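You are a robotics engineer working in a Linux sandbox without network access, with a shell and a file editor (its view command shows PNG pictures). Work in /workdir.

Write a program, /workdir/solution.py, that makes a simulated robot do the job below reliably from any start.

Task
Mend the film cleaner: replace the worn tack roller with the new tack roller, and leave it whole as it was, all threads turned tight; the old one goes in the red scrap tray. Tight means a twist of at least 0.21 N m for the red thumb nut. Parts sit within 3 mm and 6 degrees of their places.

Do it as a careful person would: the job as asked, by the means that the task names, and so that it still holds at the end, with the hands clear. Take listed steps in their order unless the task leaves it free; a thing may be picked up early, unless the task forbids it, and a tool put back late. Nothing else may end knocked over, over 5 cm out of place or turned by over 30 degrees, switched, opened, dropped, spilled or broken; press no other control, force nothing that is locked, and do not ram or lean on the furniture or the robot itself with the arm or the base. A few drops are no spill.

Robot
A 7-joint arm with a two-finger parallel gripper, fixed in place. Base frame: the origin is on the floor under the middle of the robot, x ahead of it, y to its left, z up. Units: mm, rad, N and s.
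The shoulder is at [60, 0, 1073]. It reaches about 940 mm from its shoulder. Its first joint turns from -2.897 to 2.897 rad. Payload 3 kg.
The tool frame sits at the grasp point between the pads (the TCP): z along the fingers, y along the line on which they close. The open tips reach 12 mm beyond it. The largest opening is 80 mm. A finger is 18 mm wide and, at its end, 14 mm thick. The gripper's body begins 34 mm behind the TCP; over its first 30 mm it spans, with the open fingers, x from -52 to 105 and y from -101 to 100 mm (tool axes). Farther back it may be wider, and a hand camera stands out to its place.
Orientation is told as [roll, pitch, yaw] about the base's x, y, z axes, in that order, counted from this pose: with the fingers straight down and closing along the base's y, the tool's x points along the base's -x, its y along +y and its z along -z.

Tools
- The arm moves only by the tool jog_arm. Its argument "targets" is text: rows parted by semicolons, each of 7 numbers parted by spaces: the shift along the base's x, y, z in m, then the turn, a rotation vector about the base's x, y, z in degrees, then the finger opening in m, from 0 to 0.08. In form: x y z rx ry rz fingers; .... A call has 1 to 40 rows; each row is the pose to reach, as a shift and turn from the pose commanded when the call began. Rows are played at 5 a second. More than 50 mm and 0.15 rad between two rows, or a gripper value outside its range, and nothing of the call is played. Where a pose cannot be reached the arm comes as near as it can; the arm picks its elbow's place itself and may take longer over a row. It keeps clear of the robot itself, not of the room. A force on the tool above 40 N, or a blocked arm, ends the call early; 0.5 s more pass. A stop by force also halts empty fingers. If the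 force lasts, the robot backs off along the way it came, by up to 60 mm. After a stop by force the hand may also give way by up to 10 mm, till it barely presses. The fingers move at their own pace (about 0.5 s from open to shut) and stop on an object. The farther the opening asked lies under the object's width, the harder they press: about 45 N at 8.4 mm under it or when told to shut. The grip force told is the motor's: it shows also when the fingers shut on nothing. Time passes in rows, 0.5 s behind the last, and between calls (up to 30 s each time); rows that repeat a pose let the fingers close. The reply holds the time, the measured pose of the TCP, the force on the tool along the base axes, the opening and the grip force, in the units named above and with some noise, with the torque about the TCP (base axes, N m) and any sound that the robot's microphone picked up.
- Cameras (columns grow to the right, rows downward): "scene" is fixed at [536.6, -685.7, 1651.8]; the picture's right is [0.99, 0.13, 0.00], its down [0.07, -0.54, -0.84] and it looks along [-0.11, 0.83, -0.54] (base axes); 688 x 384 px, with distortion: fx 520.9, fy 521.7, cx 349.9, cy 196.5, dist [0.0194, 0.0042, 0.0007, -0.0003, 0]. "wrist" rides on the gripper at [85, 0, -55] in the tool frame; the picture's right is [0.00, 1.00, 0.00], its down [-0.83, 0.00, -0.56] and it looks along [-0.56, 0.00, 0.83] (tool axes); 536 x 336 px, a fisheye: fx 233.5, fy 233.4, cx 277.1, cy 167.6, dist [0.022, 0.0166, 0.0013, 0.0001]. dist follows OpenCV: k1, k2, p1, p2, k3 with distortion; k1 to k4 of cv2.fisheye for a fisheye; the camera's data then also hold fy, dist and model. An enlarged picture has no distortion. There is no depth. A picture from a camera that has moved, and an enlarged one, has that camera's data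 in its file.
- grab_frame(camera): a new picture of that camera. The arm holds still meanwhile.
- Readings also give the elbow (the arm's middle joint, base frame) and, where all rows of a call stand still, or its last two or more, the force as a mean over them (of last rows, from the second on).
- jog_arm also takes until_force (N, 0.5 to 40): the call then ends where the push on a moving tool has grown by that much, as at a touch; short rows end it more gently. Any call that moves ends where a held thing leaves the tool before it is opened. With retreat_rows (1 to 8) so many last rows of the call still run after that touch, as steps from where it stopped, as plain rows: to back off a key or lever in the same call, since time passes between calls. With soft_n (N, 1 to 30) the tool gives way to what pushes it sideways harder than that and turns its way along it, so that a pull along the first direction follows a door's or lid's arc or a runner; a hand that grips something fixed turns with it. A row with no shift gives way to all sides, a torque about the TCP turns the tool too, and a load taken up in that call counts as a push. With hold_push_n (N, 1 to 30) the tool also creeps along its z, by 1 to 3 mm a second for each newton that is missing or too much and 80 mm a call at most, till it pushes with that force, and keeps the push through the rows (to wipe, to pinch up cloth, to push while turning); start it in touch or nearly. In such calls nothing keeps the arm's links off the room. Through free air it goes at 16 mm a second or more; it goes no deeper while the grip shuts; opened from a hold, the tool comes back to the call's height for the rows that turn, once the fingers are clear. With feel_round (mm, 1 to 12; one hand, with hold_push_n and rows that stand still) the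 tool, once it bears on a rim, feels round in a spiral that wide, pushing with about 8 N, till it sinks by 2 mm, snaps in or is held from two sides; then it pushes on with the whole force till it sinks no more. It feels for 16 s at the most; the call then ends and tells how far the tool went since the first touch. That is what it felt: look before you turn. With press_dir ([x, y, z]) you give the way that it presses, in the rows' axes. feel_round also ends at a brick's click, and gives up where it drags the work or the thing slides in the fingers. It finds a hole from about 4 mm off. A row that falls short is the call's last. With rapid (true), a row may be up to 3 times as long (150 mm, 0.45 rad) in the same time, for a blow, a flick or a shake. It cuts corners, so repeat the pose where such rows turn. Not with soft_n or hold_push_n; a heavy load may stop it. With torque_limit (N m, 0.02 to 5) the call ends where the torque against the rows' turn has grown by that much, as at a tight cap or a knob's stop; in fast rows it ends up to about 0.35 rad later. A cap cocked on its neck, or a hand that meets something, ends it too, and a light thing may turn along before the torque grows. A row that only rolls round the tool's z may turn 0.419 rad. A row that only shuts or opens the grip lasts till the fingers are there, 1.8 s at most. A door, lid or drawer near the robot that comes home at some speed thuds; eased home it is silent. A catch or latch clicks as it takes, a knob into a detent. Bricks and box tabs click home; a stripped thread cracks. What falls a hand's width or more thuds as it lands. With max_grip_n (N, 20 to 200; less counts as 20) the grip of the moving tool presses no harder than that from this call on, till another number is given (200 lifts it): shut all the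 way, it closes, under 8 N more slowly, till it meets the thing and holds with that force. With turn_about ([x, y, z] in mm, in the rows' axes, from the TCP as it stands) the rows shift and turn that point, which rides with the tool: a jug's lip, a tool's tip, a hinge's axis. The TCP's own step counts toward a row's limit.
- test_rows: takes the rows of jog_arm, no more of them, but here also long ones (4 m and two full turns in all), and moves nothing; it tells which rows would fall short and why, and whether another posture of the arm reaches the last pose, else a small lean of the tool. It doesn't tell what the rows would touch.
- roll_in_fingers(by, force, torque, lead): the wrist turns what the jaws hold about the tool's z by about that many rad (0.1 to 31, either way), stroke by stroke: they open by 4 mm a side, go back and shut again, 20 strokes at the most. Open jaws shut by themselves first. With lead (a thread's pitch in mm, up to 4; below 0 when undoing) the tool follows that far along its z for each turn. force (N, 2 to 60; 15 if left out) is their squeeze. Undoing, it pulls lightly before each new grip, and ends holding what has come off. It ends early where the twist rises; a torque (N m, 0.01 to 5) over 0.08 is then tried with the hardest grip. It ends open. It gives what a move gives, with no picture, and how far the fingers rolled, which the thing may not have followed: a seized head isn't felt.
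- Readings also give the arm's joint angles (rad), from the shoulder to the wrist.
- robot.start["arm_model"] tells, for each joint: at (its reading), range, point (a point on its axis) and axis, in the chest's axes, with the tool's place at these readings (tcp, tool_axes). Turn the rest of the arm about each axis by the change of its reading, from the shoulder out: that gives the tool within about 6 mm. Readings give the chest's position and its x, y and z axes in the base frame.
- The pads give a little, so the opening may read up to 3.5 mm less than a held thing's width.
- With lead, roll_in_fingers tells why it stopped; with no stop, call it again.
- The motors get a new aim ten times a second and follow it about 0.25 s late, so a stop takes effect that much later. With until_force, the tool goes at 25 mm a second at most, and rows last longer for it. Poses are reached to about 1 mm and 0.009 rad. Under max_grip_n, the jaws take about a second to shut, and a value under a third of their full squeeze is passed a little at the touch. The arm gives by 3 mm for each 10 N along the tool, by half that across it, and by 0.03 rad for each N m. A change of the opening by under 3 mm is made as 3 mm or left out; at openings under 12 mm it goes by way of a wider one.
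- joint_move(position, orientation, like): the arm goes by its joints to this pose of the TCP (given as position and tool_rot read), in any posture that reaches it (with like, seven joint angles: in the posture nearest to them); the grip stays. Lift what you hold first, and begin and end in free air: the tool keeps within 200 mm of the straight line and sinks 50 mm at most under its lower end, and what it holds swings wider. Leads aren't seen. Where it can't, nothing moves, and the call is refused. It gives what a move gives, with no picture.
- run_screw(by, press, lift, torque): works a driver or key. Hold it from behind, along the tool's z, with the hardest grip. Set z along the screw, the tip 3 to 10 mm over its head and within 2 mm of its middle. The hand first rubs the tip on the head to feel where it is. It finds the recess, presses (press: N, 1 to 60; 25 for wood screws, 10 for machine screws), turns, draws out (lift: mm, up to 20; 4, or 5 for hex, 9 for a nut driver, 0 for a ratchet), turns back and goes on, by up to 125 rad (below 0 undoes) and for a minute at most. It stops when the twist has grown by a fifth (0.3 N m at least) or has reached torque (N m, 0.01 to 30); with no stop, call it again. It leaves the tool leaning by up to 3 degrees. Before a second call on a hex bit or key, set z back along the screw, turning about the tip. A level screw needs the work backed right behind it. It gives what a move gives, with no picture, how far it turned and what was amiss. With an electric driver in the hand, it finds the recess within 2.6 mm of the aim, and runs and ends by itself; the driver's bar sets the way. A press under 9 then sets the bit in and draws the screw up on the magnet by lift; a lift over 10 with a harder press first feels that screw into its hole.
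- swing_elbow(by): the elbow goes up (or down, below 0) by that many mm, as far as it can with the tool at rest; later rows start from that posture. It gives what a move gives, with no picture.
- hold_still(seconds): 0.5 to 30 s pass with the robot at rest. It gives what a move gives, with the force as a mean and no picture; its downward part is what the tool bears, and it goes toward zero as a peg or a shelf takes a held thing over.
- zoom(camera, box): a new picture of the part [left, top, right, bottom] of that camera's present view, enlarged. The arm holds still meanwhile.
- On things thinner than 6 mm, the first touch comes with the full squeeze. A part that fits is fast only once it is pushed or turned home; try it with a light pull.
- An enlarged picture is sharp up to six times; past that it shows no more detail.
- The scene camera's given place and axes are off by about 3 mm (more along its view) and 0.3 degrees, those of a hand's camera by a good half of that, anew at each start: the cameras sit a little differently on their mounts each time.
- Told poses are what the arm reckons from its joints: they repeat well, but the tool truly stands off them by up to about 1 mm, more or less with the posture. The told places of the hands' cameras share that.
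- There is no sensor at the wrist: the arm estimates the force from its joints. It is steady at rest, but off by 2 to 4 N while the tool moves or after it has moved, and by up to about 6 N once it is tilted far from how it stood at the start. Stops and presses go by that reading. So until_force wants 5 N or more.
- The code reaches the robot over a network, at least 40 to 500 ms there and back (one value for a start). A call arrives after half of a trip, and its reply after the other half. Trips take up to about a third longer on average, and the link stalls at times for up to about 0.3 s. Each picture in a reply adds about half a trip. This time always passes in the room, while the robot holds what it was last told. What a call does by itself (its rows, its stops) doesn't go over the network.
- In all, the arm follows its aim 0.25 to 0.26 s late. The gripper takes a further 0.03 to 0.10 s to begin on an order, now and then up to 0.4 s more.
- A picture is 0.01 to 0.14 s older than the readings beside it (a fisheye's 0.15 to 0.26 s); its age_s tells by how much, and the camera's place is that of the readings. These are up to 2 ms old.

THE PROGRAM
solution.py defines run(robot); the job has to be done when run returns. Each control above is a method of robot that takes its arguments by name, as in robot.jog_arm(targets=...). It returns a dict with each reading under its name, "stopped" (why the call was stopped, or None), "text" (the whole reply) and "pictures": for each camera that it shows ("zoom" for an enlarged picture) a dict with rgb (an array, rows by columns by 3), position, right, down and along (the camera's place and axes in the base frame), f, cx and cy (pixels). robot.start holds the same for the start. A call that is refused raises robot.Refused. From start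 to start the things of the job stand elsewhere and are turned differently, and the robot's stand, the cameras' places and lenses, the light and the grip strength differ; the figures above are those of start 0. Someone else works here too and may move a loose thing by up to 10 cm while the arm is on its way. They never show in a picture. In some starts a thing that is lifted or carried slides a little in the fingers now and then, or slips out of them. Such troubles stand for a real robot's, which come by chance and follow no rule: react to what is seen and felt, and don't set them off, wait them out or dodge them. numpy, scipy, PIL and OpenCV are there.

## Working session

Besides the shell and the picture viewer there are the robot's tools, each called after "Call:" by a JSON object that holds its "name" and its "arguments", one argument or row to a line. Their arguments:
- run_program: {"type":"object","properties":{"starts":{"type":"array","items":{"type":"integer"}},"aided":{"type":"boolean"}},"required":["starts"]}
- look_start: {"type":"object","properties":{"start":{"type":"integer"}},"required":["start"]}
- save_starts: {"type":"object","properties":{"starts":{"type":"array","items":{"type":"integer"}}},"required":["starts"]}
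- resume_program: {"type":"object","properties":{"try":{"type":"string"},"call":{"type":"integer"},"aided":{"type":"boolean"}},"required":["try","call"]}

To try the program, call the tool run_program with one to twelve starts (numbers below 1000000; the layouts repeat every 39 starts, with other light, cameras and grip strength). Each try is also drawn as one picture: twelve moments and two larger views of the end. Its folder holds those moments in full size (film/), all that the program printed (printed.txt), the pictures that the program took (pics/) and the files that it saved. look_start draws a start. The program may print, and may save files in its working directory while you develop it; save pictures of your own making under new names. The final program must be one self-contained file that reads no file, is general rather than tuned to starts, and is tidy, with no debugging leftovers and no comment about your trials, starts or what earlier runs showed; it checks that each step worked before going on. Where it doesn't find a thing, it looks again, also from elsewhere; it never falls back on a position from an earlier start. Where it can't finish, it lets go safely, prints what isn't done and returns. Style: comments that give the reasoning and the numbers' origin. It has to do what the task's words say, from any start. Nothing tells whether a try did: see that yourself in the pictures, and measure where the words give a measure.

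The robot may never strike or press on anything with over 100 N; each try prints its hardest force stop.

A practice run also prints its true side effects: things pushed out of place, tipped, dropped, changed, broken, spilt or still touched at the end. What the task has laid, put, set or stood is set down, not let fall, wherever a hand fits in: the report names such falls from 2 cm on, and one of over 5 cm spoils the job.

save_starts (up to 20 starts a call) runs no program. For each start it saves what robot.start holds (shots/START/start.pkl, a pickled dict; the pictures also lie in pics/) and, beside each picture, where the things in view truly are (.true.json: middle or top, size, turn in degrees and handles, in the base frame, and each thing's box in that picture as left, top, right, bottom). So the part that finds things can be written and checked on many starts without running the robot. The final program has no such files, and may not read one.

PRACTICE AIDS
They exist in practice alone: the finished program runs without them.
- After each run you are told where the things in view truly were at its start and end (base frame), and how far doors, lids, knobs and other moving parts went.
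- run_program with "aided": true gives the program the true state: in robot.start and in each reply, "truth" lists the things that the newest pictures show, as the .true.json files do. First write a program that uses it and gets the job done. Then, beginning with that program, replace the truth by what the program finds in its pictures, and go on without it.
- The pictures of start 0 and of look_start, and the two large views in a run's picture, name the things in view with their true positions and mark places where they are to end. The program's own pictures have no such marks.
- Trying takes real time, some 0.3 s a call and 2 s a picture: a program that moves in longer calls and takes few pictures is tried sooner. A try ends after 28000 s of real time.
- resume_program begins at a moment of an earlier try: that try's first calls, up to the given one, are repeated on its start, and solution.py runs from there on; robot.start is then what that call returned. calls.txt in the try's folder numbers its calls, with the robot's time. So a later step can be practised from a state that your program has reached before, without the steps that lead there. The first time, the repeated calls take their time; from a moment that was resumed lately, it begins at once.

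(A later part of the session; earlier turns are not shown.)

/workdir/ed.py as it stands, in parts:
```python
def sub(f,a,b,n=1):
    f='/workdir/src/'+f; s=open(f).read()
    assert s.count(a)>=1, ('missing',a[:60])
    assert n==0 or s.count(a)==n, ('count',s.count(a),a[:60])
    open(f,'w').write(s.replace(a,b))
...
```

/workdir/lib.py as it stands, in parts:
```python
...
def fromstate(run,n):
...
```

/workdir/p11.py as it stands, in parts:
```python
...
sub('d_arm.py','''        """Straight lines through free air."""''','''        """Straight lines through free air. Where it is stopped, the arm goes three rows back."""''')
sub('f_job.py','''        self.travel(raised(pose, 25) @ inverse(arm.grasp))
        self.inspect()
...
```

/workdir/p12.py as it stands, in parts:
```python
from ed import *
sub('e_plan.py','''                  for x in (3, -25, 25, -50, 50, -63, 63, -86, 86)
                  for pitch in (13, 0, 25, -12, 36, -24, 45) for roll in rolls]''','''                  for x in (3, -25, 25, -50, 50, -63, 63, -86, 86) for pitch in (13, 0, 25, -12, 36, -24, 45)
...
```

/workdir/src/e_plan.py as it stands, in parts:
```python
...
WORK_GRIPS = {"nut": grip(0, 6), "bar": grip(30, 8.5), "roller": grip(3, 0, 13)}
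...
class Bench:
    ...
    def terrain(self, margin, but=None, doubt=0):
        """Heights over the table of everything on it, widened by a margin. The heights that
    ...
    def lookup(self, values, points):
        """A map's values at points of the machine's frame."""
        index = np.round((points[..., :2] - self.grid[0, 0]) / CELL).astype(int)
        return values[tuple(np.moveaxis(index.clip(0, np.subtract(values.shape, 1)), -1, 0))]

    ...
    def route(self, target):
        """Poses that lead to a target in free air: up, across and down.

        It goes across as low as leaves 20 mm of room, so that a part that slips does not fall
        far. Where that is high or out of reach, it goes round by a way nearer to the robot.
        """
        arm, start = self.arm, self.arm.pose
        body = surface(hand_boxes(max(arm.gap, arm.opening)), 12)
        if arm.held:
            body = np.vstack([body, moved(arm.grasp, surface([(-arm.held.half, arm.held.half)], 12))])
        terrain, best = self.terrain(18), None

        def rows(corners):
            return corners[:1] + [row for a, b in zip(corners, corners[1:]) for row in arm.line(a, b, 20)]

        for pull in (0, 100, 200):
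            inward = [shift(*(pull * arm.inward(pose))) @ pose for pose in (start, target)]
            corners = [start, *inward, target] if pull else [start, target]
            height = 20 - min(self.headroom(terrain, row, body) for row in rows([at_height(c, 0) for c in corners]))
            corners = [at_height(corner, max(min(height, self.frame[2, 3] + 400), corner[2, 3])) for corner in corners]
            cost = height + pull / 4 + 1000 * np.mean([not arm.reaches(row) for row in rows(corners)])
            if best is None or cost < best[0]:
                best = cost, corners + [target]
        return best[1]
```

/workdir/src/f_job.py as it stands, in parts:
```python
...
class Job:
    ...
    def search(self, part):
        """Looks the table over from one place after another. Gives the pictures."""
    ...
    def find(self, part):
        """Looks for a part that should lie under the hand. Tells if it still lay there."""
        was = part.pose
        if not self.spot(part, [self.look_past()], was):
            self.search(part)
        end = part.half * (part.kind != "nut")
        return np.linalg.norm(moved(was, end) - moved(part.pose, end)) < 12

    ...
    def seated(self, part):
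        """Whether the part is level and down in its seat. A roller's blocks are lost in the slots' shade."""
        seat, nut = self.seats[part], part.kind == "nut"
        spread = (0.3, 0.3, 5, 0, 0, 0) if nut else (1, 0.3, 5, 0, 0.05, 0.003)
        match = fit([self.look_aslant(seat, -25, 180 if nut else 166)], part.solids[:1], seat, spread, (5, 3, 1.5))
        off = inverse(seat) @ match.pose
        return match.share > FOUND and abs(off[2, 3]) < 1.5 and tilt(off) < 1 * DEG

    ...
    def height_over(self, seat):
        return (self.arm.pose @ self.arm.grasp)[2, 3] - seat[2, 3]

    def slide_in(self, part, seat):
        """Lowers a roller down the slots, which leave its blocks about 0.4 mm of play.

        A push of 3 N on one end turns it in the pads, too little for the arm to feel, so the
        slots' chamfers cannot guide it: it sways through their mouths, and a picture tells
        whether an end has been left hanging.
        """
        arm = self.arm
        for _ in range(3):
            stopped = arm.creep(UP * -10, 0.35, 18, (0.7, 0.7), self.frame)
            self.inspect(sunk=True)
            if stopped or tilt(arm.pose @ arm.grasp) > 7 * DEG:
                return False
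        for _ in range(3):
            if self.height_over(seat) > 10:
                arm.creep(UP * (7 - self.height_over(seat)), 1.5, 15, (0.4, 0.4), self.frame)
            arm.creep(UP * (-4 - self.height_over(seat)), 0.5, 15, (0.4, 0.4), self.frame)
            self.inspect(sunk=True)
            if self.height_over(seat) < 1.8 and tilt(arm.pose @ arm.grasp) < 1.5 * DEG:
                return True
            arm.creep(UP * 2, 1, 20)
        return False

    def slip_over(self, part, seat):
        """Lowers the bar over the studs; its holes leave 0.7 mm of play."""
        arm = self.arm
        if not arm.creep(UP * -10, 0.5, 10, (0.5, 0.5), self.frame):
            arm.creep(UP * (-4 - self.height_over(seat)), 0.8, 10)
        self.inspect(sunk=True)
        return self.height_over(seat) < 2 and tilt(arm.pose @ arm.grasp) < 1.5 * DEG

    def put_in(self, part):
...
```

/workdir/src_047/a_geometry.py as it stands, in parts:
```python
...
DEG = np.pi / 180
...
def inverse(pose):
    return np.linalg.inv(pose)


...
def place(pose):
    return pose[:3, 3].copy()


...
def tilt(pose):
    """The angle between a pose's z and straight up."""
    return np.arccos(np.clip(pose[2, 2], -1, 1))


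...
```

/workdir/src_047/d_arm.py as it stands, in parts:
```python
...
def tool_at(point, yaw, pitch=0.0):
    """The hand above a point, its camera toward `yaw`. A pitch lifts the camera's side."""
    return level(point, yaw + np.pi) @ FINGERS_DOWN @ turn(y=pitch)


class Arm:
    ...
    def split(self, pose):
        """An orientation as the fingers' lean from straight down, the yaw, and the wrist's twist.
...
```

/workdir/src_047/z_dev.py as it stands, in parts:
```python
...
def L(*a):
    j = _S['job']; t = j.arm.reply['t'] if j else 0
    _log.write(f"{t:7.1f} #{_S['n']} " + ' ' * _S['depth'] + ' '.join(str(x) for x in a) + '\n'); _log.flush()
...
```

```bash
cd /workdir; sed -n 166,176p runs/049_start472/log.txt | cut -c1-200; echo; awk '$1>797 && $1<1209' runs/049_start474/log.txt | grep -v " route \|plan_pick" | cut -c1-175 | head -90
```

```text
 1002.5 #291  > jog_arm {} stopped in row 7: the held thing left the tool [] [-0.3, -0.1, -1.0] 0.0  z 903.2 j3,7 [0.419, -0.471]  1004.6
 1004.6 #291  !! screw_on the left thumb nut is not in the fingers
 1004.6 #291 get_clear
 1004.6 #292  > jog_arm {'until_force': 30}  ['heard: thud, thud, thud'] [-0.3, 0.5, -1.1] 0.0  z 938.5 j3,7 [0.436, -0.513]  1007.0
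 1007.0 #292 recover left thumb nut
 1007.0 #292   route 3 190 (-112.0 -35.0 190.0|r0.0 p0.0 y-90.0)
 1011.6 #295   route 3 190 (-112.0 30.0 190.0|r0.0 p0.0 y-90.0)
 1015.7 #298  on_machine left thumb nut False (0.1, 0.1) n 5 
 1015.7 #298  route 3 179 (-29.9 -165.6 175.0|r0.0 p-20.0 y-90.3)
 1021.6 #301  spot left thumb nut False False (0.01, 0.01) n 104 
 1021.6 #301  search left thumb nut

  797.9 #216  seated new tack roller True (0.2 -0.4 61.3|r-0.0 p0.1 y-0.0) (0.97, 0.97) 
  797.9 #216 ===== white adhesive roll
  797.9 #216 pick white adhesive roll (17.3 -728.1 -739.6|r0.0 p-13.0 y45.0)
  805.1 #219  spot white adhesive roll True (314.2 -193.9 18.0|r0.0 p0.0 y-0.1) (0.74, 0.92) n 2 
  810.5 #223  settle (317.6 -195.1 49.3|r-0.3 p-13.0 y0.1) want (317.6 -194.9 49.9|r0.0 p-13.0 y-0.2) j3 0.155
  815.6 #225  close_on white adhesive roll 33.3 39.2 (317.8 -195.2 20.0|r-0.2 p-13.0 y0.0)
  817.3 #226 put_in white adhesive roll
  817.3 #226  line_up white adhesive roll (0.0 0.0 136.5|r0.0 p0.0 y-0.0)
  825.1 #229   inspect (0.1 0.0 151.5|r0.1 p0.3 y-0.1) (0.93, 0.96) n 2 hold [2.9 0.  1. ] tool (3.0 0.0 152.5|r-0.1 p-12.7 y-0.0) 
  829.4 #233   settle (3.1 0.0 137.3|r-0.1 p-13.0 y0.0) want (2.9 0.0 137.5|r-0.2 p-13.1 y0.1) j3 0.407
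  836.8 #236   inspect (0.4 -0.2 126.8|r0.1 p0.2 y0.0) (1.0, 1.0) n 1 hold [2.4 0.  0.4] tool (2.8 -0.2 127.2|r-0.1 p-13.0 y0.0) 
  844.4 #239   inspect (0.9 -0.3 117.0|r0.1 p0.3 y0.0) (0.95, 0.95) n 1 hold [2.6 0.  0.4] tool (3.5 -0.3 117.4|r-0.1 p-13.0 y0.0) 
  852.0 #242   inspect (-0.3 -0.2 107.4|r0.1 p1.0 y0.0) (0.93, 0.93) n 1 hold [3.8 0.  0.1] tool (3.6 -0.2 107.4|r-0.1 p-13.0 y0.0) 
  853.3 #244   > jog_arm {'until_force': 15} stopped in row 23: FORCE [] [1.0, -1.2, 0.7] 33.3  z 838.7 j3,7 [0.382, -1.08]  858.8
  859.9 #246   inspect (-0.4 0.5 99.2|r0.1 p1.0 y0.0) (0.95, 0.95) n 1 hold [ 3.9 -0.  -0. ] tool (3.5 0.5 99.1|r-0.1 p-13.0 y0.0) 
  865.2 #250   inspect (-0.5 0.6 99.0|r-0.1 p0.9 y-0.0) (0.95, 0.95) n 1 hold [ 3.9 -0.  -0.1] tool (3.4 0.6 98.9|r-0.3 p-13.0 y0.0) 
  870.5 #254   inspect (-0.5 0.6 99.1|r0.2 p1.0 y-0.1) (1.0, 1.0) n 1 hold [ 3.9 -0.  -0.3] tool (3.4 0.6 98.7|r0.0 p-13.0 y-0.1) 
  871.6 #255  slide_in False
  877.5 #256  line_up white adhesive roll (0.7 0.0 136.5|r0.0 p0.0 y-0.0)
  880.5 #259   inspect (1.5 0.2 152.6|r-0.1 p-0.9 y0.1) (0.76, 0.86) n 1 hold [3.  0.  0.1] tool (4.5 0.2 152.7|r-0.3 p-14.0 y0.1) 
  888.8 #267   settle (3.6 -0.1 136.9|r-0.2 p-13.1 y0.1) want (3.7 0.0 136.6|r-0.2 p-13.0 y0.1) j3 0.403
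  896.2 #270   inspect (0.7 0.4 127.1|r0.1 p-0.2 y-0.0) (0.95, 0.95) n 1 hold [ 2.5 -0.  -0.2] tool (3.2 0.4 126.9|r-0.2 p-13.1 y0.0) 
  903.8 #273   inspect (0.8 0.2 117.1|r0.1 p-0.0 y0.1) (0.95, 0.95) n 1 hold [ 2.6 -0.  -0.3] tool (3.4 0.2 116.9|r-0.2 p-13.1 y0.1) 
  911.3 #276   inspect (0.8 0.2 106.9|r0.1 p0.2 y0.1) (0.98, 0.98) n 1 hold [ 2.7 -0.  -0.3] tool (3.5 0.2 106.6|r-0.2 p-13.1 y0.1) 
  911.3 #277   > jog_arm {'until_force': 15} stopped in row 28: FORCE [] [-0.9, -1.1, 0.3] 33.3  z 838.1 j3,7 [0.379, -1.082]  917.9
  918.9 #279   inspect (-0.2 -0.6 99.0|r0.1 p1.2 y0.0) (0.88, 0.88) n 1 hold [ 3.8 -0.  -0.6] tool (3.6 -0.6 98.4|r-0.1 p-13.1 y0.0) 
  924.7 #283   inspect (-0.6 -0.5 99.2|r0.1 p1.3 y0.0) (0.88, 0.88) n 1 hold [ 3.8 -0.  -0.6] tool (3.2 -0.5 98.5|r-0.1 p-13.1 y0.0) 
  930.1 #287   inspect (-0.6 -0.2 99.2|r0.1 p1.2 y0.0) (0.88, 0.88) n 1 hold [ 3.8 -0.  -0.7] tool (3.2 -0.2 98.5|r-0.1 p-13.0 y0.0) 
  931.2 #288  slide_in False
  937.2 #289  line_up white adhesive roll (-0.7 0.0 136.5|r0.0 p0.0 y-0.0)
  940.2 #292   inspect (-1.0 -0.3 152.6|r0.0 p-0.5 y0.1) (0.83, 0.9) n 1 hold [ 3.1 -0.  -0.6] tool (2.1 -0.3 152.1|r-0.2 p-14.2 y0.1) 
  951.3 #303   settle (2.4 0.3 135.9|r-0.4 p-13.6 y0.1) want (2.4 -0.0 135.9|r-0.2 p-13.7 y0.1) j3 0.398
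  958.7 #306   inspect (-2.4 0.4 126.6|r0.1 p0.2 y-0.1) (0.98, 0.98) n 1 hold [ 4.  -0.  -0.7] tool (1.6 0.4 125.9|r-0.1 p-13.9 y-0.1) 
  966.3 #309   inspect (-1.0 -0.2 116.7|r0.1 p4.3 y-0.3) (0.87, 0.87) n 1 hold [ 3.5 -0.  -0.6] tool (2.5 -0.2 115.8|r-0.1 p-13.6 y-0.3) 
  973.9 #312   inspect (-0.3 0.2 110.2|r0.2 p7.9 y-0.1) (0.97, 0.97) n 1 hold [ 3.3 -0.  -0.7] tool (2.8 0.2 109.1|r0.0 p-13.8 y-0.1) 
  973.9 #312  slide_in False
  979.0 #313  park white adhesive roll
  987.5 #316   inspect (315.4 -195.0 43.7|r-0.3 p-1.2 y0.1) (1.0, 1.0) n 1 hold [ 2.9 -0.  -1. ] tool (318.3 -195.0 42.8|r-0.5 p-21.7 y0.3) 
  987.5 #316   set_down (315.0 -195.0 18.0|r0.0 p0.0 y-0.0)
  988.9 #318    > jog_arm {'until_force': 7} stopped in row 12: FORCE [] [-1.0, -0.9, 0.8] 33.4  z 758.8 j3,7 [0.075, -1.115]  991.8
  999.2 #323   spot white adhesive roll True (314.9 -194.5 18.0|r0.0 p0.0 y0.1) (0.75, 0.92) n 1 
  999.2 #323  pick white adhesive roll (17.3 -728.1 -739.6|r0.0 p-13.0 y45.0)
 1002.6 #326   spot white adhesive roll True (314.9 -194.4 18.0|r0.0 p0.0 y0.1) (0.75, 0.92) n 1 
 1008.8 #331   settle (317.6 -195.5 49.2|r-0.3 p-12.9 y0.1) want (317.9 -195.4 50.0|r0.0 p-13.0 y0.0) j3 0.187
 1013.9 #333   close_on white adhesive roll 33.3 39.4 (318.3 -195.3 20.1|r0.0 p-13.2 y0.0)
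 1015.7 #334  line_up white adhesive roll (0.0 0.7 136.5|r0.0 p0.0 y-0.0)
 1023.4 #337   inspect (-0.6 0.6 152.0|r0.2 p0.6 y0.5) (0.86, 0.9) n 2 hold [3.3 0.  0.7] tool (2.7 0.6 152.7|r0.2 p-12.8 y0.4) 
 1034.6 #348   settle (3.0 0.9 137.5|r-0.2 p-13.3 y-0.1) want (3.3 0.7 137.2|r0.0 p-13.4 y0.0) j3 0.426
 1042.0 #351   inspect (0.5 0.2 127.1|r-0.2 p0.6 y-0.1) (0.93, 0.93) n 1 hold [3.1 0.  0.1] tool (3.6 0.2 127.2|r-0.2 p-13.3 y-0.1) 
 1049.7 #354   inspect (-0.3 0.4 117.1|r-0.2 p0.9 y-0.1) (0.93, 0.93) n 1 hold [ 4.1  0.  -0. ] tool (3.7 0.4 117.0|r-0.2 p-13.3 y-0.1) 
 1057.2 #357   inspect (-0.5 0.5 106.9|r-0.2 p1.1 y-0.1) (0.9, 0.9) n 1 hold [ 4.1  0.  -0.1] tool (3.7 0.4 106.8|r-0.2 p-13.3 y-0.1) 
 1064.6 #360   inspect (-0.6 0.3 99.2|r-0.3 p1.1 y-0.0) (0.93, 0.93) n 1 hold [ 4.1  0.  -0.3] tool (3.5 0.3 98.9|r-0.3 p-13.3 y0.0) 
 1069.9 #364   inspect (-0.7 0.4 99.2|r-0.0 p1.2 y0.0) (0.93, 0.93) n 1 hold [ 4.1  0.  -0.4] tool (3.5 0.4 98.7|r0.0 p-13.3 y0.0) 
 1071.0 #366   > jog_arm {'until_force': 15} stopped in row 12: FORCE [] [-3.2, -1.6, 1.1] 33.3  z 838.0 j3,7 [0.4, -1.07]  1074.0
 1075.1 #368   inspect (-0.5 0.4 99.2|r-0.1 p1.1 y0.0) (0.9, 0.9) n 1 hold [ 4.1  0.  -0.7] tool (3.6 0.4 98.4|r-0.1 p-13.3 y0.0) 
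 1076.2 #369  slide_in False
 1082.2 #370  line_up white adhesive roll (0.0 -0.7 136.5|r0.0 p0.0 y-0.0)
 1084.9 #373   inspect (1.0 -0.1 153.1|r0.1 p-0.5 y-0.2) (0.8, 0.89) n 1 hold [ 3.4  0.  -0.7] tool (4.4 -0.1 152.4|r0.1 p-14.4 y-0.3) 
 1096.1 #384   settle (3.2 -0.4 135.8|r0.1 p-14.0 y0.1) want (3.4 -0.7 135.8|r0.0 p-13.9 y0.0) j3 0.415
 1103.5 #387   inspect (-0.7 -0.6 126.7|r0.2 p-0.1 y0.1) (0.87, 0.87) n 1 hold [ 4.1  0.  -0.7] tool (3.3 -0.6 126.0|r0.2 p-14.1 y0.0) 
 1111.0 #390   inspect (-0.3 -0.6 116.3|r-0.1 p0.1 y0.1) (0.93, 0.93) n 1 hold [ 4.   0.  -0.6] tool (3.7 -0.5 115.8|r-0.1 p-14.3 y0.1) 
 1118.6 #393   inspect (-0.3 -0.3 106.1|r-0.1 p0.3 y0.1) (0.9, 0.9) n 1 hold [ 4.   0.  -0.6] tool (3.7 -0.3 105.5|r-0.1 p-14.3 y0.1) 
 1125.8 #396   inspect (-0.3 0.3 99.2|r-0.0 p1.0 y0.0) (0.85, 0.85) n 1 hold [ 4.   0.  -0.8] tool (3.7 0.3 98.3|r0.0 p-14.3 y0.0) 
 1126.9 #398   > jog_arm {'until_force': 15} stopped in row 13: FORCE [] [-0.8, -3.7, 0.0] 33.3  z 837.7 j3,7 [0.387, -1.056]  1130.3
 1131.4 #400   inspect (-0.5 0.5 99.0|r-0.1 p0.7 y0.0) (1.0, 1.0) n 1 hold [ 4.  0. -1.] tool (3.5 0.5 98.0|r-0.1 p-14.5 y0.0) 
 1136.5 #404   inspect (-0.3 0.4 99.0|r-0.0 p0.8 y0.0) (0.93, 0.93) n 1 hold [ 4.   0.  -1.2] tool (3.7 0.4 97.7|r0.0 p-14.5 y0.0) 
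 1137.6 #405  slide_in False
 1143.6 #406  line_up white adhesive roll (1.4 0.0 136.5|r0.0 p0.0 y-0.0)
 1146.3 #409   inspect (2.0 -0.3 152.3|r-0.3 p-5.7 y0.2) (0.9, 0.9) n 1 hold [ 3.2  0.  -1. ] tool (5.3 -0.3 151.6|r-0.3 p-15.0 y0.3) 
 1157.5 #420   settle (4.7 -0.2 136.3|r-0.3 p-9.4 y0.3) want (4.6 0.0 135.5|r0.0 p-9.3 y0.0) j3 0.445
 1164.9 #423   inspect (1.7 0.2 127.0|r-0.3 p-0.1 y0.2) (0.93, 0.93) n 1 hold [ 3.2  0.  -1. ] tool (4.9 0.2 126.0|r-0.3 p-9.4 y0.3) 
 1172.5 #426   inspect (1.0 -0.1 117.2|r-0.3 p-0.1 y0.2) (0.93, 0.93) n 1 hold [ 3.3  0.  -1.1] tool (4.3 -0.1 116.1|r-0.3 p-9.4 y0.3) 
 1180.1 #429   inspect (1.0 -0.1 107.2|r-0.3 p-0.1 y0.2) (0.93, 0.93) n 1 hold [ 3.3  0.  -1.2] tool (4.4 -0.1 106.1|r-0.3 p-9.4 y0.3) 
 1187.3 #433   inspect (1.6 0.2 98.9|r-0.1 p1.0 y0.2) (0.91, 0.91) n 1 hold [ 3.   0.  -1.1] tool (4.6 0.2 97.8|r-0.1 p-9.3 y0.2) 
 1192.4 #437   inspect (1.6 0.4 98.8|r-0.1 p0.7 y0.1) (0.93, 0.93) n 1 hold [ 3.   0.  -1.2] tool (4.6 0.4 97.6|r-0.1 p-9.5 y0.1) 
 1197.5 #441   inspect (1.6 0.4 98.6|r-0.0 p0.6 y0.0) (0.93, 0.93) n 1 hold [ 3.   0.  -1.5] tool (4.6 0.4 97.1|r0.0 p-9.6 y0.0) 
 1197.5 #441  slide_in True
 1208.9 #446  seated white adhesive roll True (0.8 -0.6 98.4|r0.0 p-0.2 y-0.0) (1.0, 1.0) 
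 1208.9 #446 ===== bridge bar
 1208.9 #446 pick bridge bar (36.4 -709.0 -731.1|r0.0 p0.0 y45.0)
```

```bash
cd /workdir; cat > q5.py <<'E'
import glob,re,collections,numpy as np
S=collections.defaultdict(list)
seat=dict(new=61,white=97,bridge=121.8,left=136.5,right=136.5)
num=lambda s:[float(x) for x in re.findall(r'-?\d+\.?\d*',s)]
for f in sorted(glob.glob('runs/04[0789]*/log.txt')+glob.glob('runs/039*/log.txt')+glob.glob('runs/05*/log.txt')):
    r=f.split('/')[1]; L=open(f).read().split('\n'); part=None
    for i,l in enumerate(L):
        if '=====' in l: part=l.split('===== ')[1].split()[0]
        if ' seated ' in l:
            v=num(l[l.index('('):])
            S['seated',part].append((v[2]-seat[part],max(abs(v[3]),abs(v[4])),v[6],r))
        if 'slide_in' in l or 'slip_over' in l:
            p=[x for x in L[:i] if 'inspect' in x][-1]; v=num(p[p.index('('):])
            if v[2]-seat[part]<8: S['lower',part].append((v[2]-seat[part],abs(v[4]),v[6],r))
            if 'False' in l: print(r,part,v[:6])
for k,v in sorted(S.items()):
    a=np.array([x[:3] for x in v]); o=np.argsort(a[:,0])
    print(k,len(v),'dz',np.percentile(a[:,0],[0,10,50,90,100]).round(1),'tilt',np.percentile(a[:,1],[50,90,100]).round(1),'share',np.percentile(a[:,2],[0,10]).round(2),v[o[-1]][3],v[o[0]][3])
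E
python q5.py
```

```text
047_start449 new [-0.5, 0.4, 72.9, -0.1, 7.6, -0.0]
049_start474 white [-0.5, 0.6, 99.1, 0.2, 1.0, -0.1]
049_start474 white [-0.6, -0.2, 99.2, 0.1, 1.2, 0.0]
049_start474 white [-0.3, 0.2, 110.2, 0.2, 7.9, -0.1]
049_start474 white [-0.5, 0.4, 99.2, -0.1, 1.1, 0.0]
049_start474 white [-0.3, 0.4, 99.0, -0.0, 0.8, 0.0]
('lower', 'bridge') 59 dz [0.  0.1 0.4 0.8 1.2] tilt [0.1 0.2 0.4] share [0.9  0.93] 049_start477 039_start405
('lower', 'new') 59 dz [-0.3 -0.1  0.4  1.   1.6] tilt [0.5 1.  1.3] share [0.82 0.89] 049_start474 048_start459
('lower', 'white') 63 dz [0.1 0.6 0.9 1.7 2.2] tilt [0.4 0.9 1.2] share [0.83 0.86] 049_start474 047_start441
('seated', 'bridge') 59 dz [-0.3  0.   0.3  0.6  0.9] tilt [0.2 0.3 0.4] share [0.92 0.92] 049_start472 049_start505
('seated', 'left') 58 dz [-0.6 -0.3  0.   0.3  0.6] tilt [0. 0. 0.] share [0.9  0.92] 039_start408 047_start445
('seated', 'new') 59 dz [-1.1 -0.8 -0.4  0.3  0.7] tilt [0.1 0.3 0.5] share [0.9  0.99] 039_start408 049_start495
('seated', 'right') 57 dz [-0.5 -0.3  0.   0.2  0.5] tilt [0. 0. 0.] share [0.94 0.96] 049_start477 048_start465
('seated', 'white') 59 dz [-0.5 -0.2  0.2  0.7  1.4] tilt [0.1 0.3 0.4] share [0.95 1.  ] 049_start474 047_start441
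```

```bash
cd /workdir; python - <<'E'
from ed import *
sub('f_job.py','''        """Whether the part is level and down in its seat. A roller's blocks are lost in the slots' shade."""''',
'''        """Whether the part is level and down in its seat. A roller's blocks are lost in the slots'
        shade, and its drum tells the height only to about 1.5 mm."""''')
sub('f_job.py','''abs(off[2, 3]) < 1.5 and tilt(off) < 1 * DEG''','''abs(off[2, 3]) < (1.5 if nut else 2.5) and tilt(off) < 1 * DEG''')
sub('f_job.py','''            if self.height_over(seat) < 1.8 and tilt(arm.pose @ arm.grasp) < 1.5 * DEG:
                return True
''','''            if self.is_down(seat):
                return True
''')
sub('f_job.py','''        return self.height_over(seat) < 2 and tilt(arm.pose @ arm.grasp) < 1.5 * DEG
''','''        return self.is_down(seat)
''')
sub('f_job.py','''    def slide_in(self, part, seat):''','''    def is_down(self, seat):
        """Pressed home, the arm gives, and the held part reads up to about 2 mm too high."""
        return self.height_over(seat) < 3 and tilt(self.arm.pose @ self.arm.grasp) < 2 * DEG

    def slide_in(self, part, seat):''')
E
./build.sh; cat t_drop.py; cat res.sh
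```

```text
# ---- dev: drop test
def drop_once(job, part, rng, lo, hi):
    arm = job.arm
    job.regrip(part, WORK_GRIPS[part.kind])
    seat = job.over_stud(job.seats[part]) if part.kind == 'nut' else job.frame @ shift(z=STUD_TOP + part.half[2] - 20)
    job.travel(raised(seat, 30) @ inverse(arm.grasp))
    pose = job.bench.plan_parking(part, inverse(arm.grasp), WORK_GRIPS[part.kind])
    rows = []
    for t in job.bench.route(raised(pose, 25) @ inverse(arm.grasp)):
        rows += arm.line(rows[-1] if rows else arm.pose, t)
    far = np.array([np.linalg.norm((place(r) - place(seat))[:2]) for r in rows]); d = rng.uniform(lo, hi)
    k = int(np.argmax(far > min(d, far.max() - 1))); rows = rows[:k + 3][-40:]; k = len(rows) - 3
    start = arm.pose
    txt = "; ".join(" ".join(f"{v:.6f}" for v in (*(place(p) - place(start)) / 1000, *rotvec(p @ inverse(start)) / DEG, (part.width + 8 if i >= k - 1 else 0) / 1000)) for i, p in enumerate(rows))
    arm.note(arm.robot.jog_arm(targets=txt)); arm.opening = part.width + 8
    part.lost_at, arm.held = arm.pose @ arm.grasp, None
    arm.note(arm.robot.hold_still(seconds=1.5))
    L('DROP', part.name, round(d), uv(rows[k]), 'to', uv(pose))
    job.get_clear()
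def run(robot):
    t0 = time.time(); job = Job(Spy(robot)); rng = np.random.default_rng(int(abs(robot.start['position'][0]) * 1000 + robot.start['pictures']['wrist']['rgb'].sum()) % 99991)
    job.prepare()
    for nut in job.nuts[::rng.choice((1, -1))]:
        try:
            job.bring(nut, lambda p: None)
            for n in range(9):
                if job.arm.reply['t'] > 1300: break
                try: drop_once(job, nut, rng, 12, 95)
                except Mishap as e: L('setup failed', e)
                job.bring(nut, lambda p: job.regrip(p, WORK_GRIPS['nut'])); L('RECOVERED')
            job.bring(nut, job.park)
        except Mishap as e: L('LOST', e, tr(nut)); job.finish()
        if job.arm.reply['t'] > 1000: break
    L('end; real', int(time.time() - t0))
#!/bin/bash
# res.sh runs/NNN_startK CALL STEP : build a solution that goes on from a saved state
python - "$@" <<'P'
import sys,base64,zlib
run,n,step=sys.argv[1],int(sys.argv[2]),int(sys.argv[3])
b=base64.b64encode(zlib.compress(open(f'{run}/state{n:04d}.pkl','rb').read())).decode()
open('xr.py','w').write(f'''
import base64, zlib
def _prep(j):
    d = pickle.loads(zlib.decompress(base64.b64decode("{b}")))
    j.frame = d['frame']; a = j.arm; a.mount = d['mount']; a.opening = d['opening']; a.grasp = d['grasp']; a.shoulder = d['shoulder']; _S['n'] = d['n']
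    for p, (pose, seat, lost, s) in zip(j.parts, d['parts']):
        p.pose, p.seat, p.lost_at = pose, seat, lost
        if s is not None: j.seats[p] = s
        if p.name == d['held']: a.held = p
    j.bench = Bench(a, j.frame, j.parts); vars(j.bench).update(d['bench'])
Job.prepare = _prep
_steps = Job.steps
Job.steps = lambda j: _steps(j)[{step}:]
''')
P
shift 3; ./build.sh xr.py "$@"
```

```bash
cd /workdir; cat > q6.py <<'E'
import glob,re
num=lambda s:[float(x) for x in re.findall(r'-?\d+\.?\d*',s)]
for f in sorted(glob.glob('runs/0*/log.txt')):
    L=open(f).read().split('\n')
    for i,l in enumerate(L):
        if 'DROP' in l and 'nut' in l:
            v=num(l[l.index('('):]); res=None
            for x in L[i+1:]:
                if 'DROP' in x: break
                m=re.search(r"T\(([^)]*)\)",x)
                if 'LOST' in x: res='LOST '+x[x.find('['):][:70]; break
                if 'True' in x and 'spot' in x and not res: res=x[x.index('('):][:42]
            print(f.split('/')[1][:3],l.split('DROP ')[1][:5],[round(a) for a in v[:3]],res)
E
python q6.py
```

```text
041 right [88, -95, 180] LOST ['T(-112 0 137 y0 t0)', 'T(98 -65 37 y25 t0)']
041 left  [-179, -61, 181] LOST ['T(-345 215 15 y221 t90)', 'T(98 -65 37 y25 t0)']
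041 left  [-136, -29, 180] LOST ['T(-243 -29 9 y42 t180)', 'T(112 0 137 y0 t0)']
041 right [137, -98, 181] LOST ['T(-243 -29 9 y42 t180)', 'T(774 -351 -731 y-27 t0)']
041 left  [-122, -16, 181] LOST ['T(-112 1 145 y3 t0)', 'T(112 0 138 y0 t0)']
041 right [170, -85, 181] (162.6 -114.5 8.5|r0.0 p0.0 y1.2) (1.0, 1.
041 right [148, -52, 181] (145.7 -129.2 8.5|r0.0 p0.0 y176.2) (1.0, 
041 right [159, -68, 181] LOST ['T(-112 1 145 y3 t0)', 'T(167 -45 10 y-131 t180)']
041 right [146, -49, 180] LOST ['T(-112 0 137 y-0 t0)', 'T(5023 -2312 -725 y167 t90)']
041 left  [-151, -23, 182] LOST ['T(-602 408 15 y216 t90)', 'T(5023 -2312 -725 y167 t90)']
041 left  [-146, -56, 181] LOST ['T(-495 434 -725 y-82 t90)', 'T(112 0 137 y-0 t0)']
041 right [98, -61, 180] LOST ['T(-495 434 -725 y-82 t90)', 'T(1217 -56 -725 y147 t90)']
041 left  [-103, -68, 182] LOST ['T(-76 -657 -685 y-116 t0)', 'T(113 -0 137 y-0 t0)']
041 right [110, -37, 180] LOST ['T(-76 -657 -685 y-116 t0)', 'T(195 -145 -731 y155 t180)']
041 right [161, -60, 180] (230.2 -203.7 8.5|r0.0 p0.0 y178.4) (1.0, 
041 right [146, -41, 180] (214.2 -156.9 8.5|r0.0 p0.0 y-0.7) (0.99, 
041 right [176, -78, 180] (158.6 -54.7 8.5|r0.0 p0.0 y1.8) (1.0, 1.0
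041 right [176, -78, 181] (184.3 -57.7 8.5|r0.0 p0.0 y177.0) (1.0, 1
041 right [161, -60, 180] (350.3 -53.4 8.5|r0.0 p0.0 y176.0) (0.88, 
041 right [176, -78, 181] LOST ['T(-112 0 137 y0 t0)', 'T(-175 -257 15 y11 t94)']
041 left  [-156, -23, 181] (-291.0 -80.5 8.5|r0.0 p0.0 y0.1) (0.0, 0.
041 left  [-181, -37, 180] (-294.8 -69.1 8.5|r0.0 p0.0 y-177.6) (0.81
041 right [161, -60, 180] LOST ['T(-112 -0 137 y0 t0)', 'T(276 -299 -731 y-22 t180)']
041 left  [-125, -37, 179] LOST ['T(250 342 -731 y95 t180)', 'T(276 -299 -731 y-22 t180)']
```

```bash
cd /workdir; cat > q7.py <<'E'
import glob,re,numpy as np
num=lambda s:[float(x) for x in re.findall(r'-?\d+\.?\d*',s)]
seen={}
for f in sorted(glob.glob('runs/04[0789]*/log.txt')+glob.glob('runs/039*/log.txt')):
    k=int(f.split('start')[1].split('/')[0])%39; L=open(f).read().split('\n'); part=None; P={}
    for i,l in enumerate(L):
        if '=====' in l: part=l.split('===== ')[1].split()[0]
        if 'set_down (' in l and part not in P: P[part]=[round(x) for x in np.array(num(l[l.index('('):]))[[0,1,5]]]
    new=[l for l in L if 'spot new' in l and 'True' in l][0]
    seen[k]=(P,[round(x) for x in np.array(num(new[new.index('('):]))[[0,1,5]]])
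for k,(P,new) in sorted(seen.items()): print(k,'new',new,*[f"{n[0]}{P.get(n)}" for n in ('left','right','bridge','white')])
E
python q7.py
```

```text
0 new [-395, -67, 65] l[-270, -75, 135] r[165, -150, 90] b[-60, -180, 0] w[300, -105, 0]
1 new [-289, -80, 75] l[-165, -150, 90] r[165, -135, 90] b[30, -210, 0] w[300, -195, 0]
2 new [-274, 7, 97] l[-165, -150, 90] r[180, -135, 90] b[15, -195, 0] w[-315, -195, 0]
3 new [-305, 61, 175] l[-270, -75, 135] r[150, -150, 90] b[-75, -180, 0] w[-360, -180, 0]
4 new [-204, -95, 136] l[-30, -165, 90] r[90, -165, 90] b[270, -165, 0] w[-360, -180, 0]
5 new [-217, 159, 102] l[-225, -105, 90] r[105, -165, 90] b[-105, -195, 0] w[285, -120, 0]
6 new [-343, 2, 150] l[-255, -150, 135] r[180, -135, 90] b[-30, -165, 0] w[315, -195, 0]
7 new [-365, 82, 58] l[-225, -105, 90] r[105, -165, 90] b[-105, -195, 0] w[285, -120, 0]
8 new [-277, -123, 148] l[-255, 0, 90] r[30, -165, 90] b[240, -165, 0] w[-450, -120, -90]
9 new [-316, 126, 69] l[-240, -75, 90] r[105, -165, 90] b[-120, -180, 0] w[285, -120, 0]
10 new [-220, -38, 109] l[-90, -165, 0] r[105, -150, 0] b[285, -195, 0] w[-345, -195, 0]
11 new [-255, -104, 28] l[-105, -165, 0] r[150, -150, 0] b[-435, -105, -90] w[300, -195, 0]
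12 new [-303, 66, 55] l[-255, -60, -45] r[180, -135, 90] b[-45, -180, 0] w[-330, -180, 0]
13 new [-286, -129, 5] l[-105, -165, 90] r[180, -135, 90] b[135, -210, 0] w[315, -105, 0]
14 new [-354, 71, 119] l[-255, -105, 135] r[180, -135, 90] b[-45, -180, 0] w[-330, -195, 0]
15 new [-245, -21, 136] l[-105, -165, 90] r[180, -135, 90] b[-315, -195, 0] w[45, -195, 0]
16 new [-282, -143, 48] l[-135, -165, 135] r[-30, -180, 135] b[195, -165, 0] w[-300, 0, 45]
17 new [-232, 113, 16] l[-225, -105, 90] r[75, -165, 90] b[-135, -195, 0] w[255, -135, 0]
18 new [-298, 10, 122] l[-225, -165, 135] r[165, -135, 90] b[-30, -165, 0] w[-390, -195, 0]
19 new [-290, -16, 86] l[-195, -165, 135] r[210, -120, 90] b[15, -180, 0] w[285, -195, 0]
20 new [-251, -32, 136] l[-105, -165, -45] r[90, -165, 90] b[-315, -195, 0] w[270, -135, 0]
21 new [-266, 5, 159] l[-195, -135, 90] r[105, -165, 90] b[-90, -210, 0] w[285, -120, 0]
22 new [-328, 90, 132] l[-240, -75, 135] r[-90, -165, 135] b[-315, -180, 0] w[60, -180, 0]
23 new [-166, 135, 174] l[-240, -75, 0] r[195, -120, 0] b[-15, -180, 0] w[-315, -180, 0]
24 new [-300, -59, 99] l[-105, -165, 0] r[210, -120, 0] b[90, -195, 0] w[-240, -210, 0]
25 new [-270, -87, 86] l[-105, -165, 0] r[195, -120, 0] b[90, -195, 0] w[-390, -90, -90]
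26 new [-281, 203, 61] l[-255, 0, 0] r[195, -120, 0] b[-30, -165, 0] w[-330, -120, 0]
27 new [-262, 8, 148] l[-165, -150, 90] r[60, -165, 90] b[255, -210, 0] w[-330, -195, 0]
28 new [-277, -103, 71] l[-165, -150, 90] r[105, -165, 90] b[285, -120, 0] w[-30, -210, 0]
29 new [-316, 52, 98] l[-225, -105, 90] r[90, -165, 90] b[-120, -195, 0] w[270, -135, 0]
30 new [-311, -44, 117] l[-165, -150, 90] r[105, -165, 90] b[285, -120, 0] w[-45, -210, 0]
31 new [-202, -35, 80] l[-105, -165, 90] r[60, -165, 90] b[255, -195, 0] w[-375, -180, 0]
32 new [-283, -57, 101] l[-165, -180, 135] r[180, -135, 90] b[15, -195, 0] w[315, -105, 0]
33 new [-263, 2, 4] l[-225, -105, 90] r[75, -165, 90] b[-135, -195, 0] w[255, -135, 0]
34 new [-298, -49, 52] l[-195, -135, 90] r[165, -135, 90] b[-15, -195, 0] w[300, -195, 0]
35 new [-281, -4, 67] l[-195, -135, 90] r[105, -165, 90] b[-90, -210, 0] w[285, -120, 0]
36 new [-259, 153, 115] l[-255, -75, 135] r[210, -120, 90] b[0, -180, 0] w[-300, -180, 0]
37 new [-334, -8, 131] l[-195, -135, 90] r[45, -165, 90] b[255, -195, 0] w[-375, -180, 0]
38 new [-216, -127, 103] l[-90, -165, 90] r[180, -135, 90] b[105, -210, 0] w[315, -105, 0]
```

```bash
cd /workdir; python - <<'E'
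from ed import *
sub('f_job.py','''"""Pressed home, the arm gives, and the held part reads up to about 2 mm too high."""''','''"""Whether the held part is home. Arm and camera together tell its height to about 2 mm."""''')
E
./build.sh final; wc -l solution.py; awk 'length>120' solution.py; python - <<'E'
import ast,re,collections
s=open('solution.py').read(); t=ast.parse(s)
names=collections.Counter(re.findall(r'[A-Za-z_]\w*',s))
for n in ast.walk(t):
    if isinstance(n,(ast.FunctionDef,ast.ClassDef)) and names[n.name]<2: print('unused',n.name)
    if isinstance(n,ast.Name) and isinstance(n.ctx,ast.Store) and names[n.id]<2: print('unused var',n.id)
    if isinstance(n,ast.Attribute) and isinstance(n.ctx,ast.Store) and names[n.attr]<2: print('unused attr',n.attr)
print([l.strip() for l in s.split('\n') if re.search(r'open\(|pickle|truth|trial|earlier|debug|layout|\bstarts\b',l)])
E
sed -n '/def spot/,/def find(/p' solution.py
```

```text
1699 solution.py
['"""One step of the job. After a mishap it starts over from how things are then."""']
    def spot(self, part, views, around=None):
        """Looks for a part on the table, within 160 mm of a pose or anywhere. Tells if it is found."""
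        bench = self.bench
        grid, allowed = bench.grid, True
        if around is not None:
            middle = place(inverse(self.frame) @ around)[:2]
            grid = cells(middle, [190 + part.half[0]] * 2)
            allowed = np.linalg.norm(grid - middle, axis=-1) < 160
        allowed = allowed & ~bench.lookup(bench.taken(part), grid)
        if part.kind == "nut":  # seen at a flat angle, a drawing on the card seems to lie on the table
            allowed &= np.linalg.norm(grid - place(inverse(self.frame) @ views[-1].pose)[:2], axis=-1) < 400
        top = TopView([view.behind(bench.machine_screens()) for view in views], self.frame, grid, part.half[2])
        guesses = itertools.chain(top.candidates(part, allowed), [] if around is None else [around])
        poses = (pose for guess in guesses for pose in self.ways_to_lie(part, guess))
        if part is self.tray and around is not None and tilt(around) > 2 * DEG:
            poses = itertools.chain([around], poses)  # one picture hardly tells a tilt: keep it while it fits
        matches = (self.fit_lying(part, views, pose) for pose in poses)
        # A fit may slide onto a neighbour of the same shape.
        twins = [place(other.pose) for other in bench.loose(part) if other.kind == part.kind]
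        match = best_match((match for match in matches if match.share > 0
                            and all(np.linalg.norm(place(match.pose) - twin) > 20 for twin in twins)), PLAIN)
        if match.share < (PLAIN if part.kind == "nut" else FOUND):  # any red corner is half a nut
            return False
        # Of the poses that look alike, the nearest keeps the part the way round it was.
        was = match.pose if part.pose is None or part.kind == "nut" else part.pose
        part.pose = max(likenesses(part, match.pose), key=lambda same: same[:3, 0] @ was[:3, 0])
        if part is not self.tray:  # the table's height is known better than one picture tells it
            part.pose = raised(part.pose, self.frame[2, 3] - part.bottom(part.pose))
        return True

    def look_past(self):
        """A picture in which what the held part hides does not count."""
        arm = self.arm
        view = arm.look()
        return view.behind([(arm.pose @ arm.grasp, -arm.held.half - 2, arm.held.half + 2)]) if arm.held else view

    def search(self, part):
        """Looks the table over from one place after another. Gives the pictures."""
        views = []
        for x, y in ((0, -40), (-260, -40), (260, -40), (130, -160), (-130, -160), (-380, 60), (380, 0)):
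            self.travel(self.overview(x, y))
            views.append(self.look_past())
            found = self.spot(part, views[-1:])
            if found and part.kind == "nut":  # from up here it is a dozen pixels wide, so make sure
                self.hover(part, self.arm.pose)
                found = self.spot(part, [self.look_past()], part.pose)
            if found:
                return views
        raise Mishap(f"the {part.name} is nowhere to be seen")

    def find(self, part):
```

View /workdir/runs/049_start472/film.png

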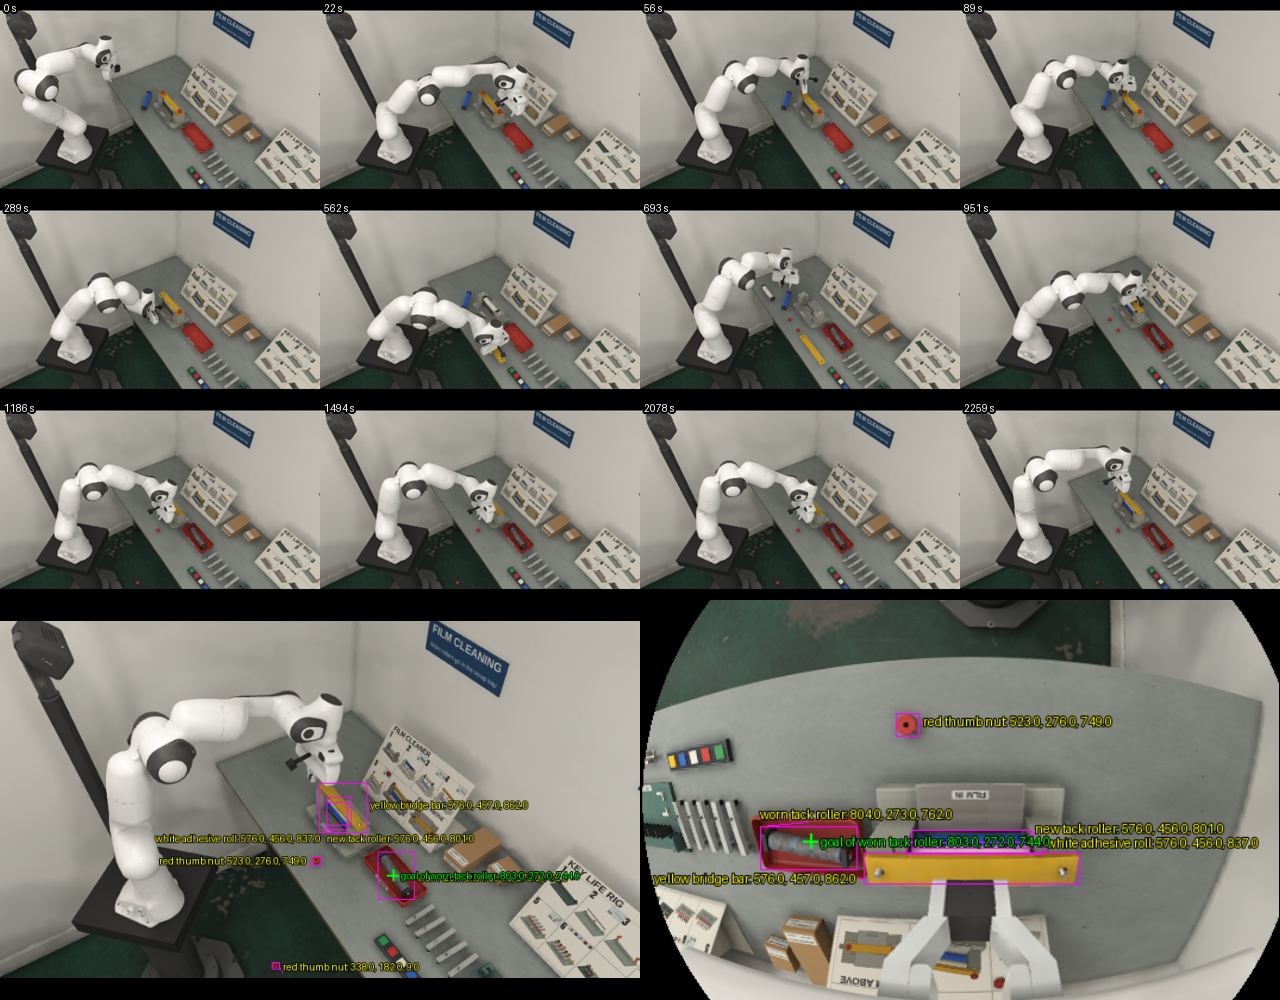

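```bash
cd /workdir; cat > q8.py <<'E'
import glob,re,numpy as np,collections
num=lambda s:[float(x) for x in re.findall(r'-?\d+\.?\d*',s)]
n=0;C=collections.Counter()
for f in sorted(glob.glob('runs/04[0789]*/log.txt')+glob.glob('runs/039*/log.txt')):
    L=open(f).read().split('\n'); held=None; last=None; n+=1
    for l in L:
        if 'close_on' in l and '!!' not in l: held=l.split('close_on ')[1].split()[0]; last=num(l[l.index('('):])[:3]
        if any(w in l for w in ('set_down (','tighten','slide_in True','slip_over True','not in the fingers')): held=None
        if ' route ' in l:
            k,h=num(l.split(' route ')[1])[:2]; t=num(l[l.index('('):])[:3]
            if held and k==5:
                C[held]+=1
                if min(t[1],last[1])<-130: print(f.split('/')[1],held,np.round(last),np.round(t),h)
            last=t
print(n,C)
E
python q8.py
```

```text
047_start456 worn [-110. -225.   18.] [321. -82. 175.] 66.0
048_start466 worn [310. -64. 175.] [-118. -210.   43.] 82.0
048_start466 worn [-170. -209.   18.] [306. -65. 175.] 83.0
048_start466 new [-278.  -72.   18.] [ -34. -210.   43.] 75.0
049_start470 new [-271.  -17.   18.] [ 275. -195.   43.] 85.0
049_start495 worn [327. -82. 175.] [ -72. -225.   42.] 88.0
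049_start505 worn [310. -66. 175.] [-117. -210.   43.] 90.0
049_start505 worn [-170. -210.   18.] [310. -69. 175.] 92.0
049_start505 new [-278.  -72.   18.] [ -34. -210.   44.] 75.0
60 Counter({'worn': 8, 'new': 5})
```

```bash
cd /workdir; python - <<'E'
from ed import *
sub('e_plan.py','''        far. Where that is high or out of reach, it goes round by a way nearer to the robot.
''','''        far. Where that is high or out of reach, it goes round by a way nearer to the robot,
        unless that would carry a part out over the floor.
''')
sub('e_plan.py','''        terrain, best = self.terrain(18), None
''','''        terrain, brink, best = self.terrain(18), ndimage.binary_dilation(self.floor, iterations=6), None
''')
sub('e_plan.py','''            if best is None or cost < best[0]:
''','''            if arm.held:
                track = np.array([place(inverse(self.frame) @ row @ arm.grasp) for row in rows(corners)])
                cost += 300 * self.lookup(brink, track).any()
            if best is None or cost < best[0]:
''')
E
cat > q9.py <<'E'
from lib import *
import time
for run,n,part,a,b in (('runs/049_start505',None,'worn',((310,-66,175),-93,20),((-117,-210,43),0,13)),('runs/049_start470',None,'new',((-271,-17,33),-83,13),((275,-195,43),0,13)),('runs/049_start505',None,'new',((-278,-72,33),-49,13),((-34,-210,43),0,13))):
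    L=open(run+'/log.txt').read().split('\n'); n=int([l for l in L if '===== '+part in l][0].split()[1][1:])
    j=fromstate(run,n); p=getattr(j,part); p.seat=None; j.arm.held=p; j.arm.grasp=inverse(WORK_GRIPS['roller']); j.arm.gap=33.5; j.arm.opening=0
    j.arm.pose=j.frame@tool_at(a[0],a[1]*DEG,a[2]*DEG); t=time.time()
    r=j.bench.route(j.frame@tool_at(b[0],b[1]*DEG,b[2]*DEG))
    print(run,part,[place(inverse(j.frame)@x).round() for x in r],round(time.time()-t,2), j.bench.grid[0,j.bench.floor[0].sum(),1])
E
python q9.py; ./build.sh; awk 'length>120' src/[a-f]*.py; python -c "
print([(k,k%39) for k in range(478,600) if k%39 in (2,22,27,37,6)])"
```

```text
runs/049_start505 worn [array([310., -66., 186.]), array([-117., -210.,  186.]), array([-117., -210.,   43.])] 0.17 -252.0
runs/049_start470 new [array([-271.,  -17.,  183.]), array([ 275., -195.,  183.]), array([ 275., -195.,   43.])] 0.16 -252.0
runs/049_start505 new [array([-278.,  -72.,  120.]), array([ -34., -210.,  120.]), array([ -34., -210.,   43.])] 0.14 -252.0
[(490, 22), (495, 27), (505, 37), (509, 2), (513, 6), (529, 22), (534, 27), (544, 37), (548, 2), (552, 6), (568, 22), (573, 27), (583, 37), (587, 2), (591, 6)]
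```

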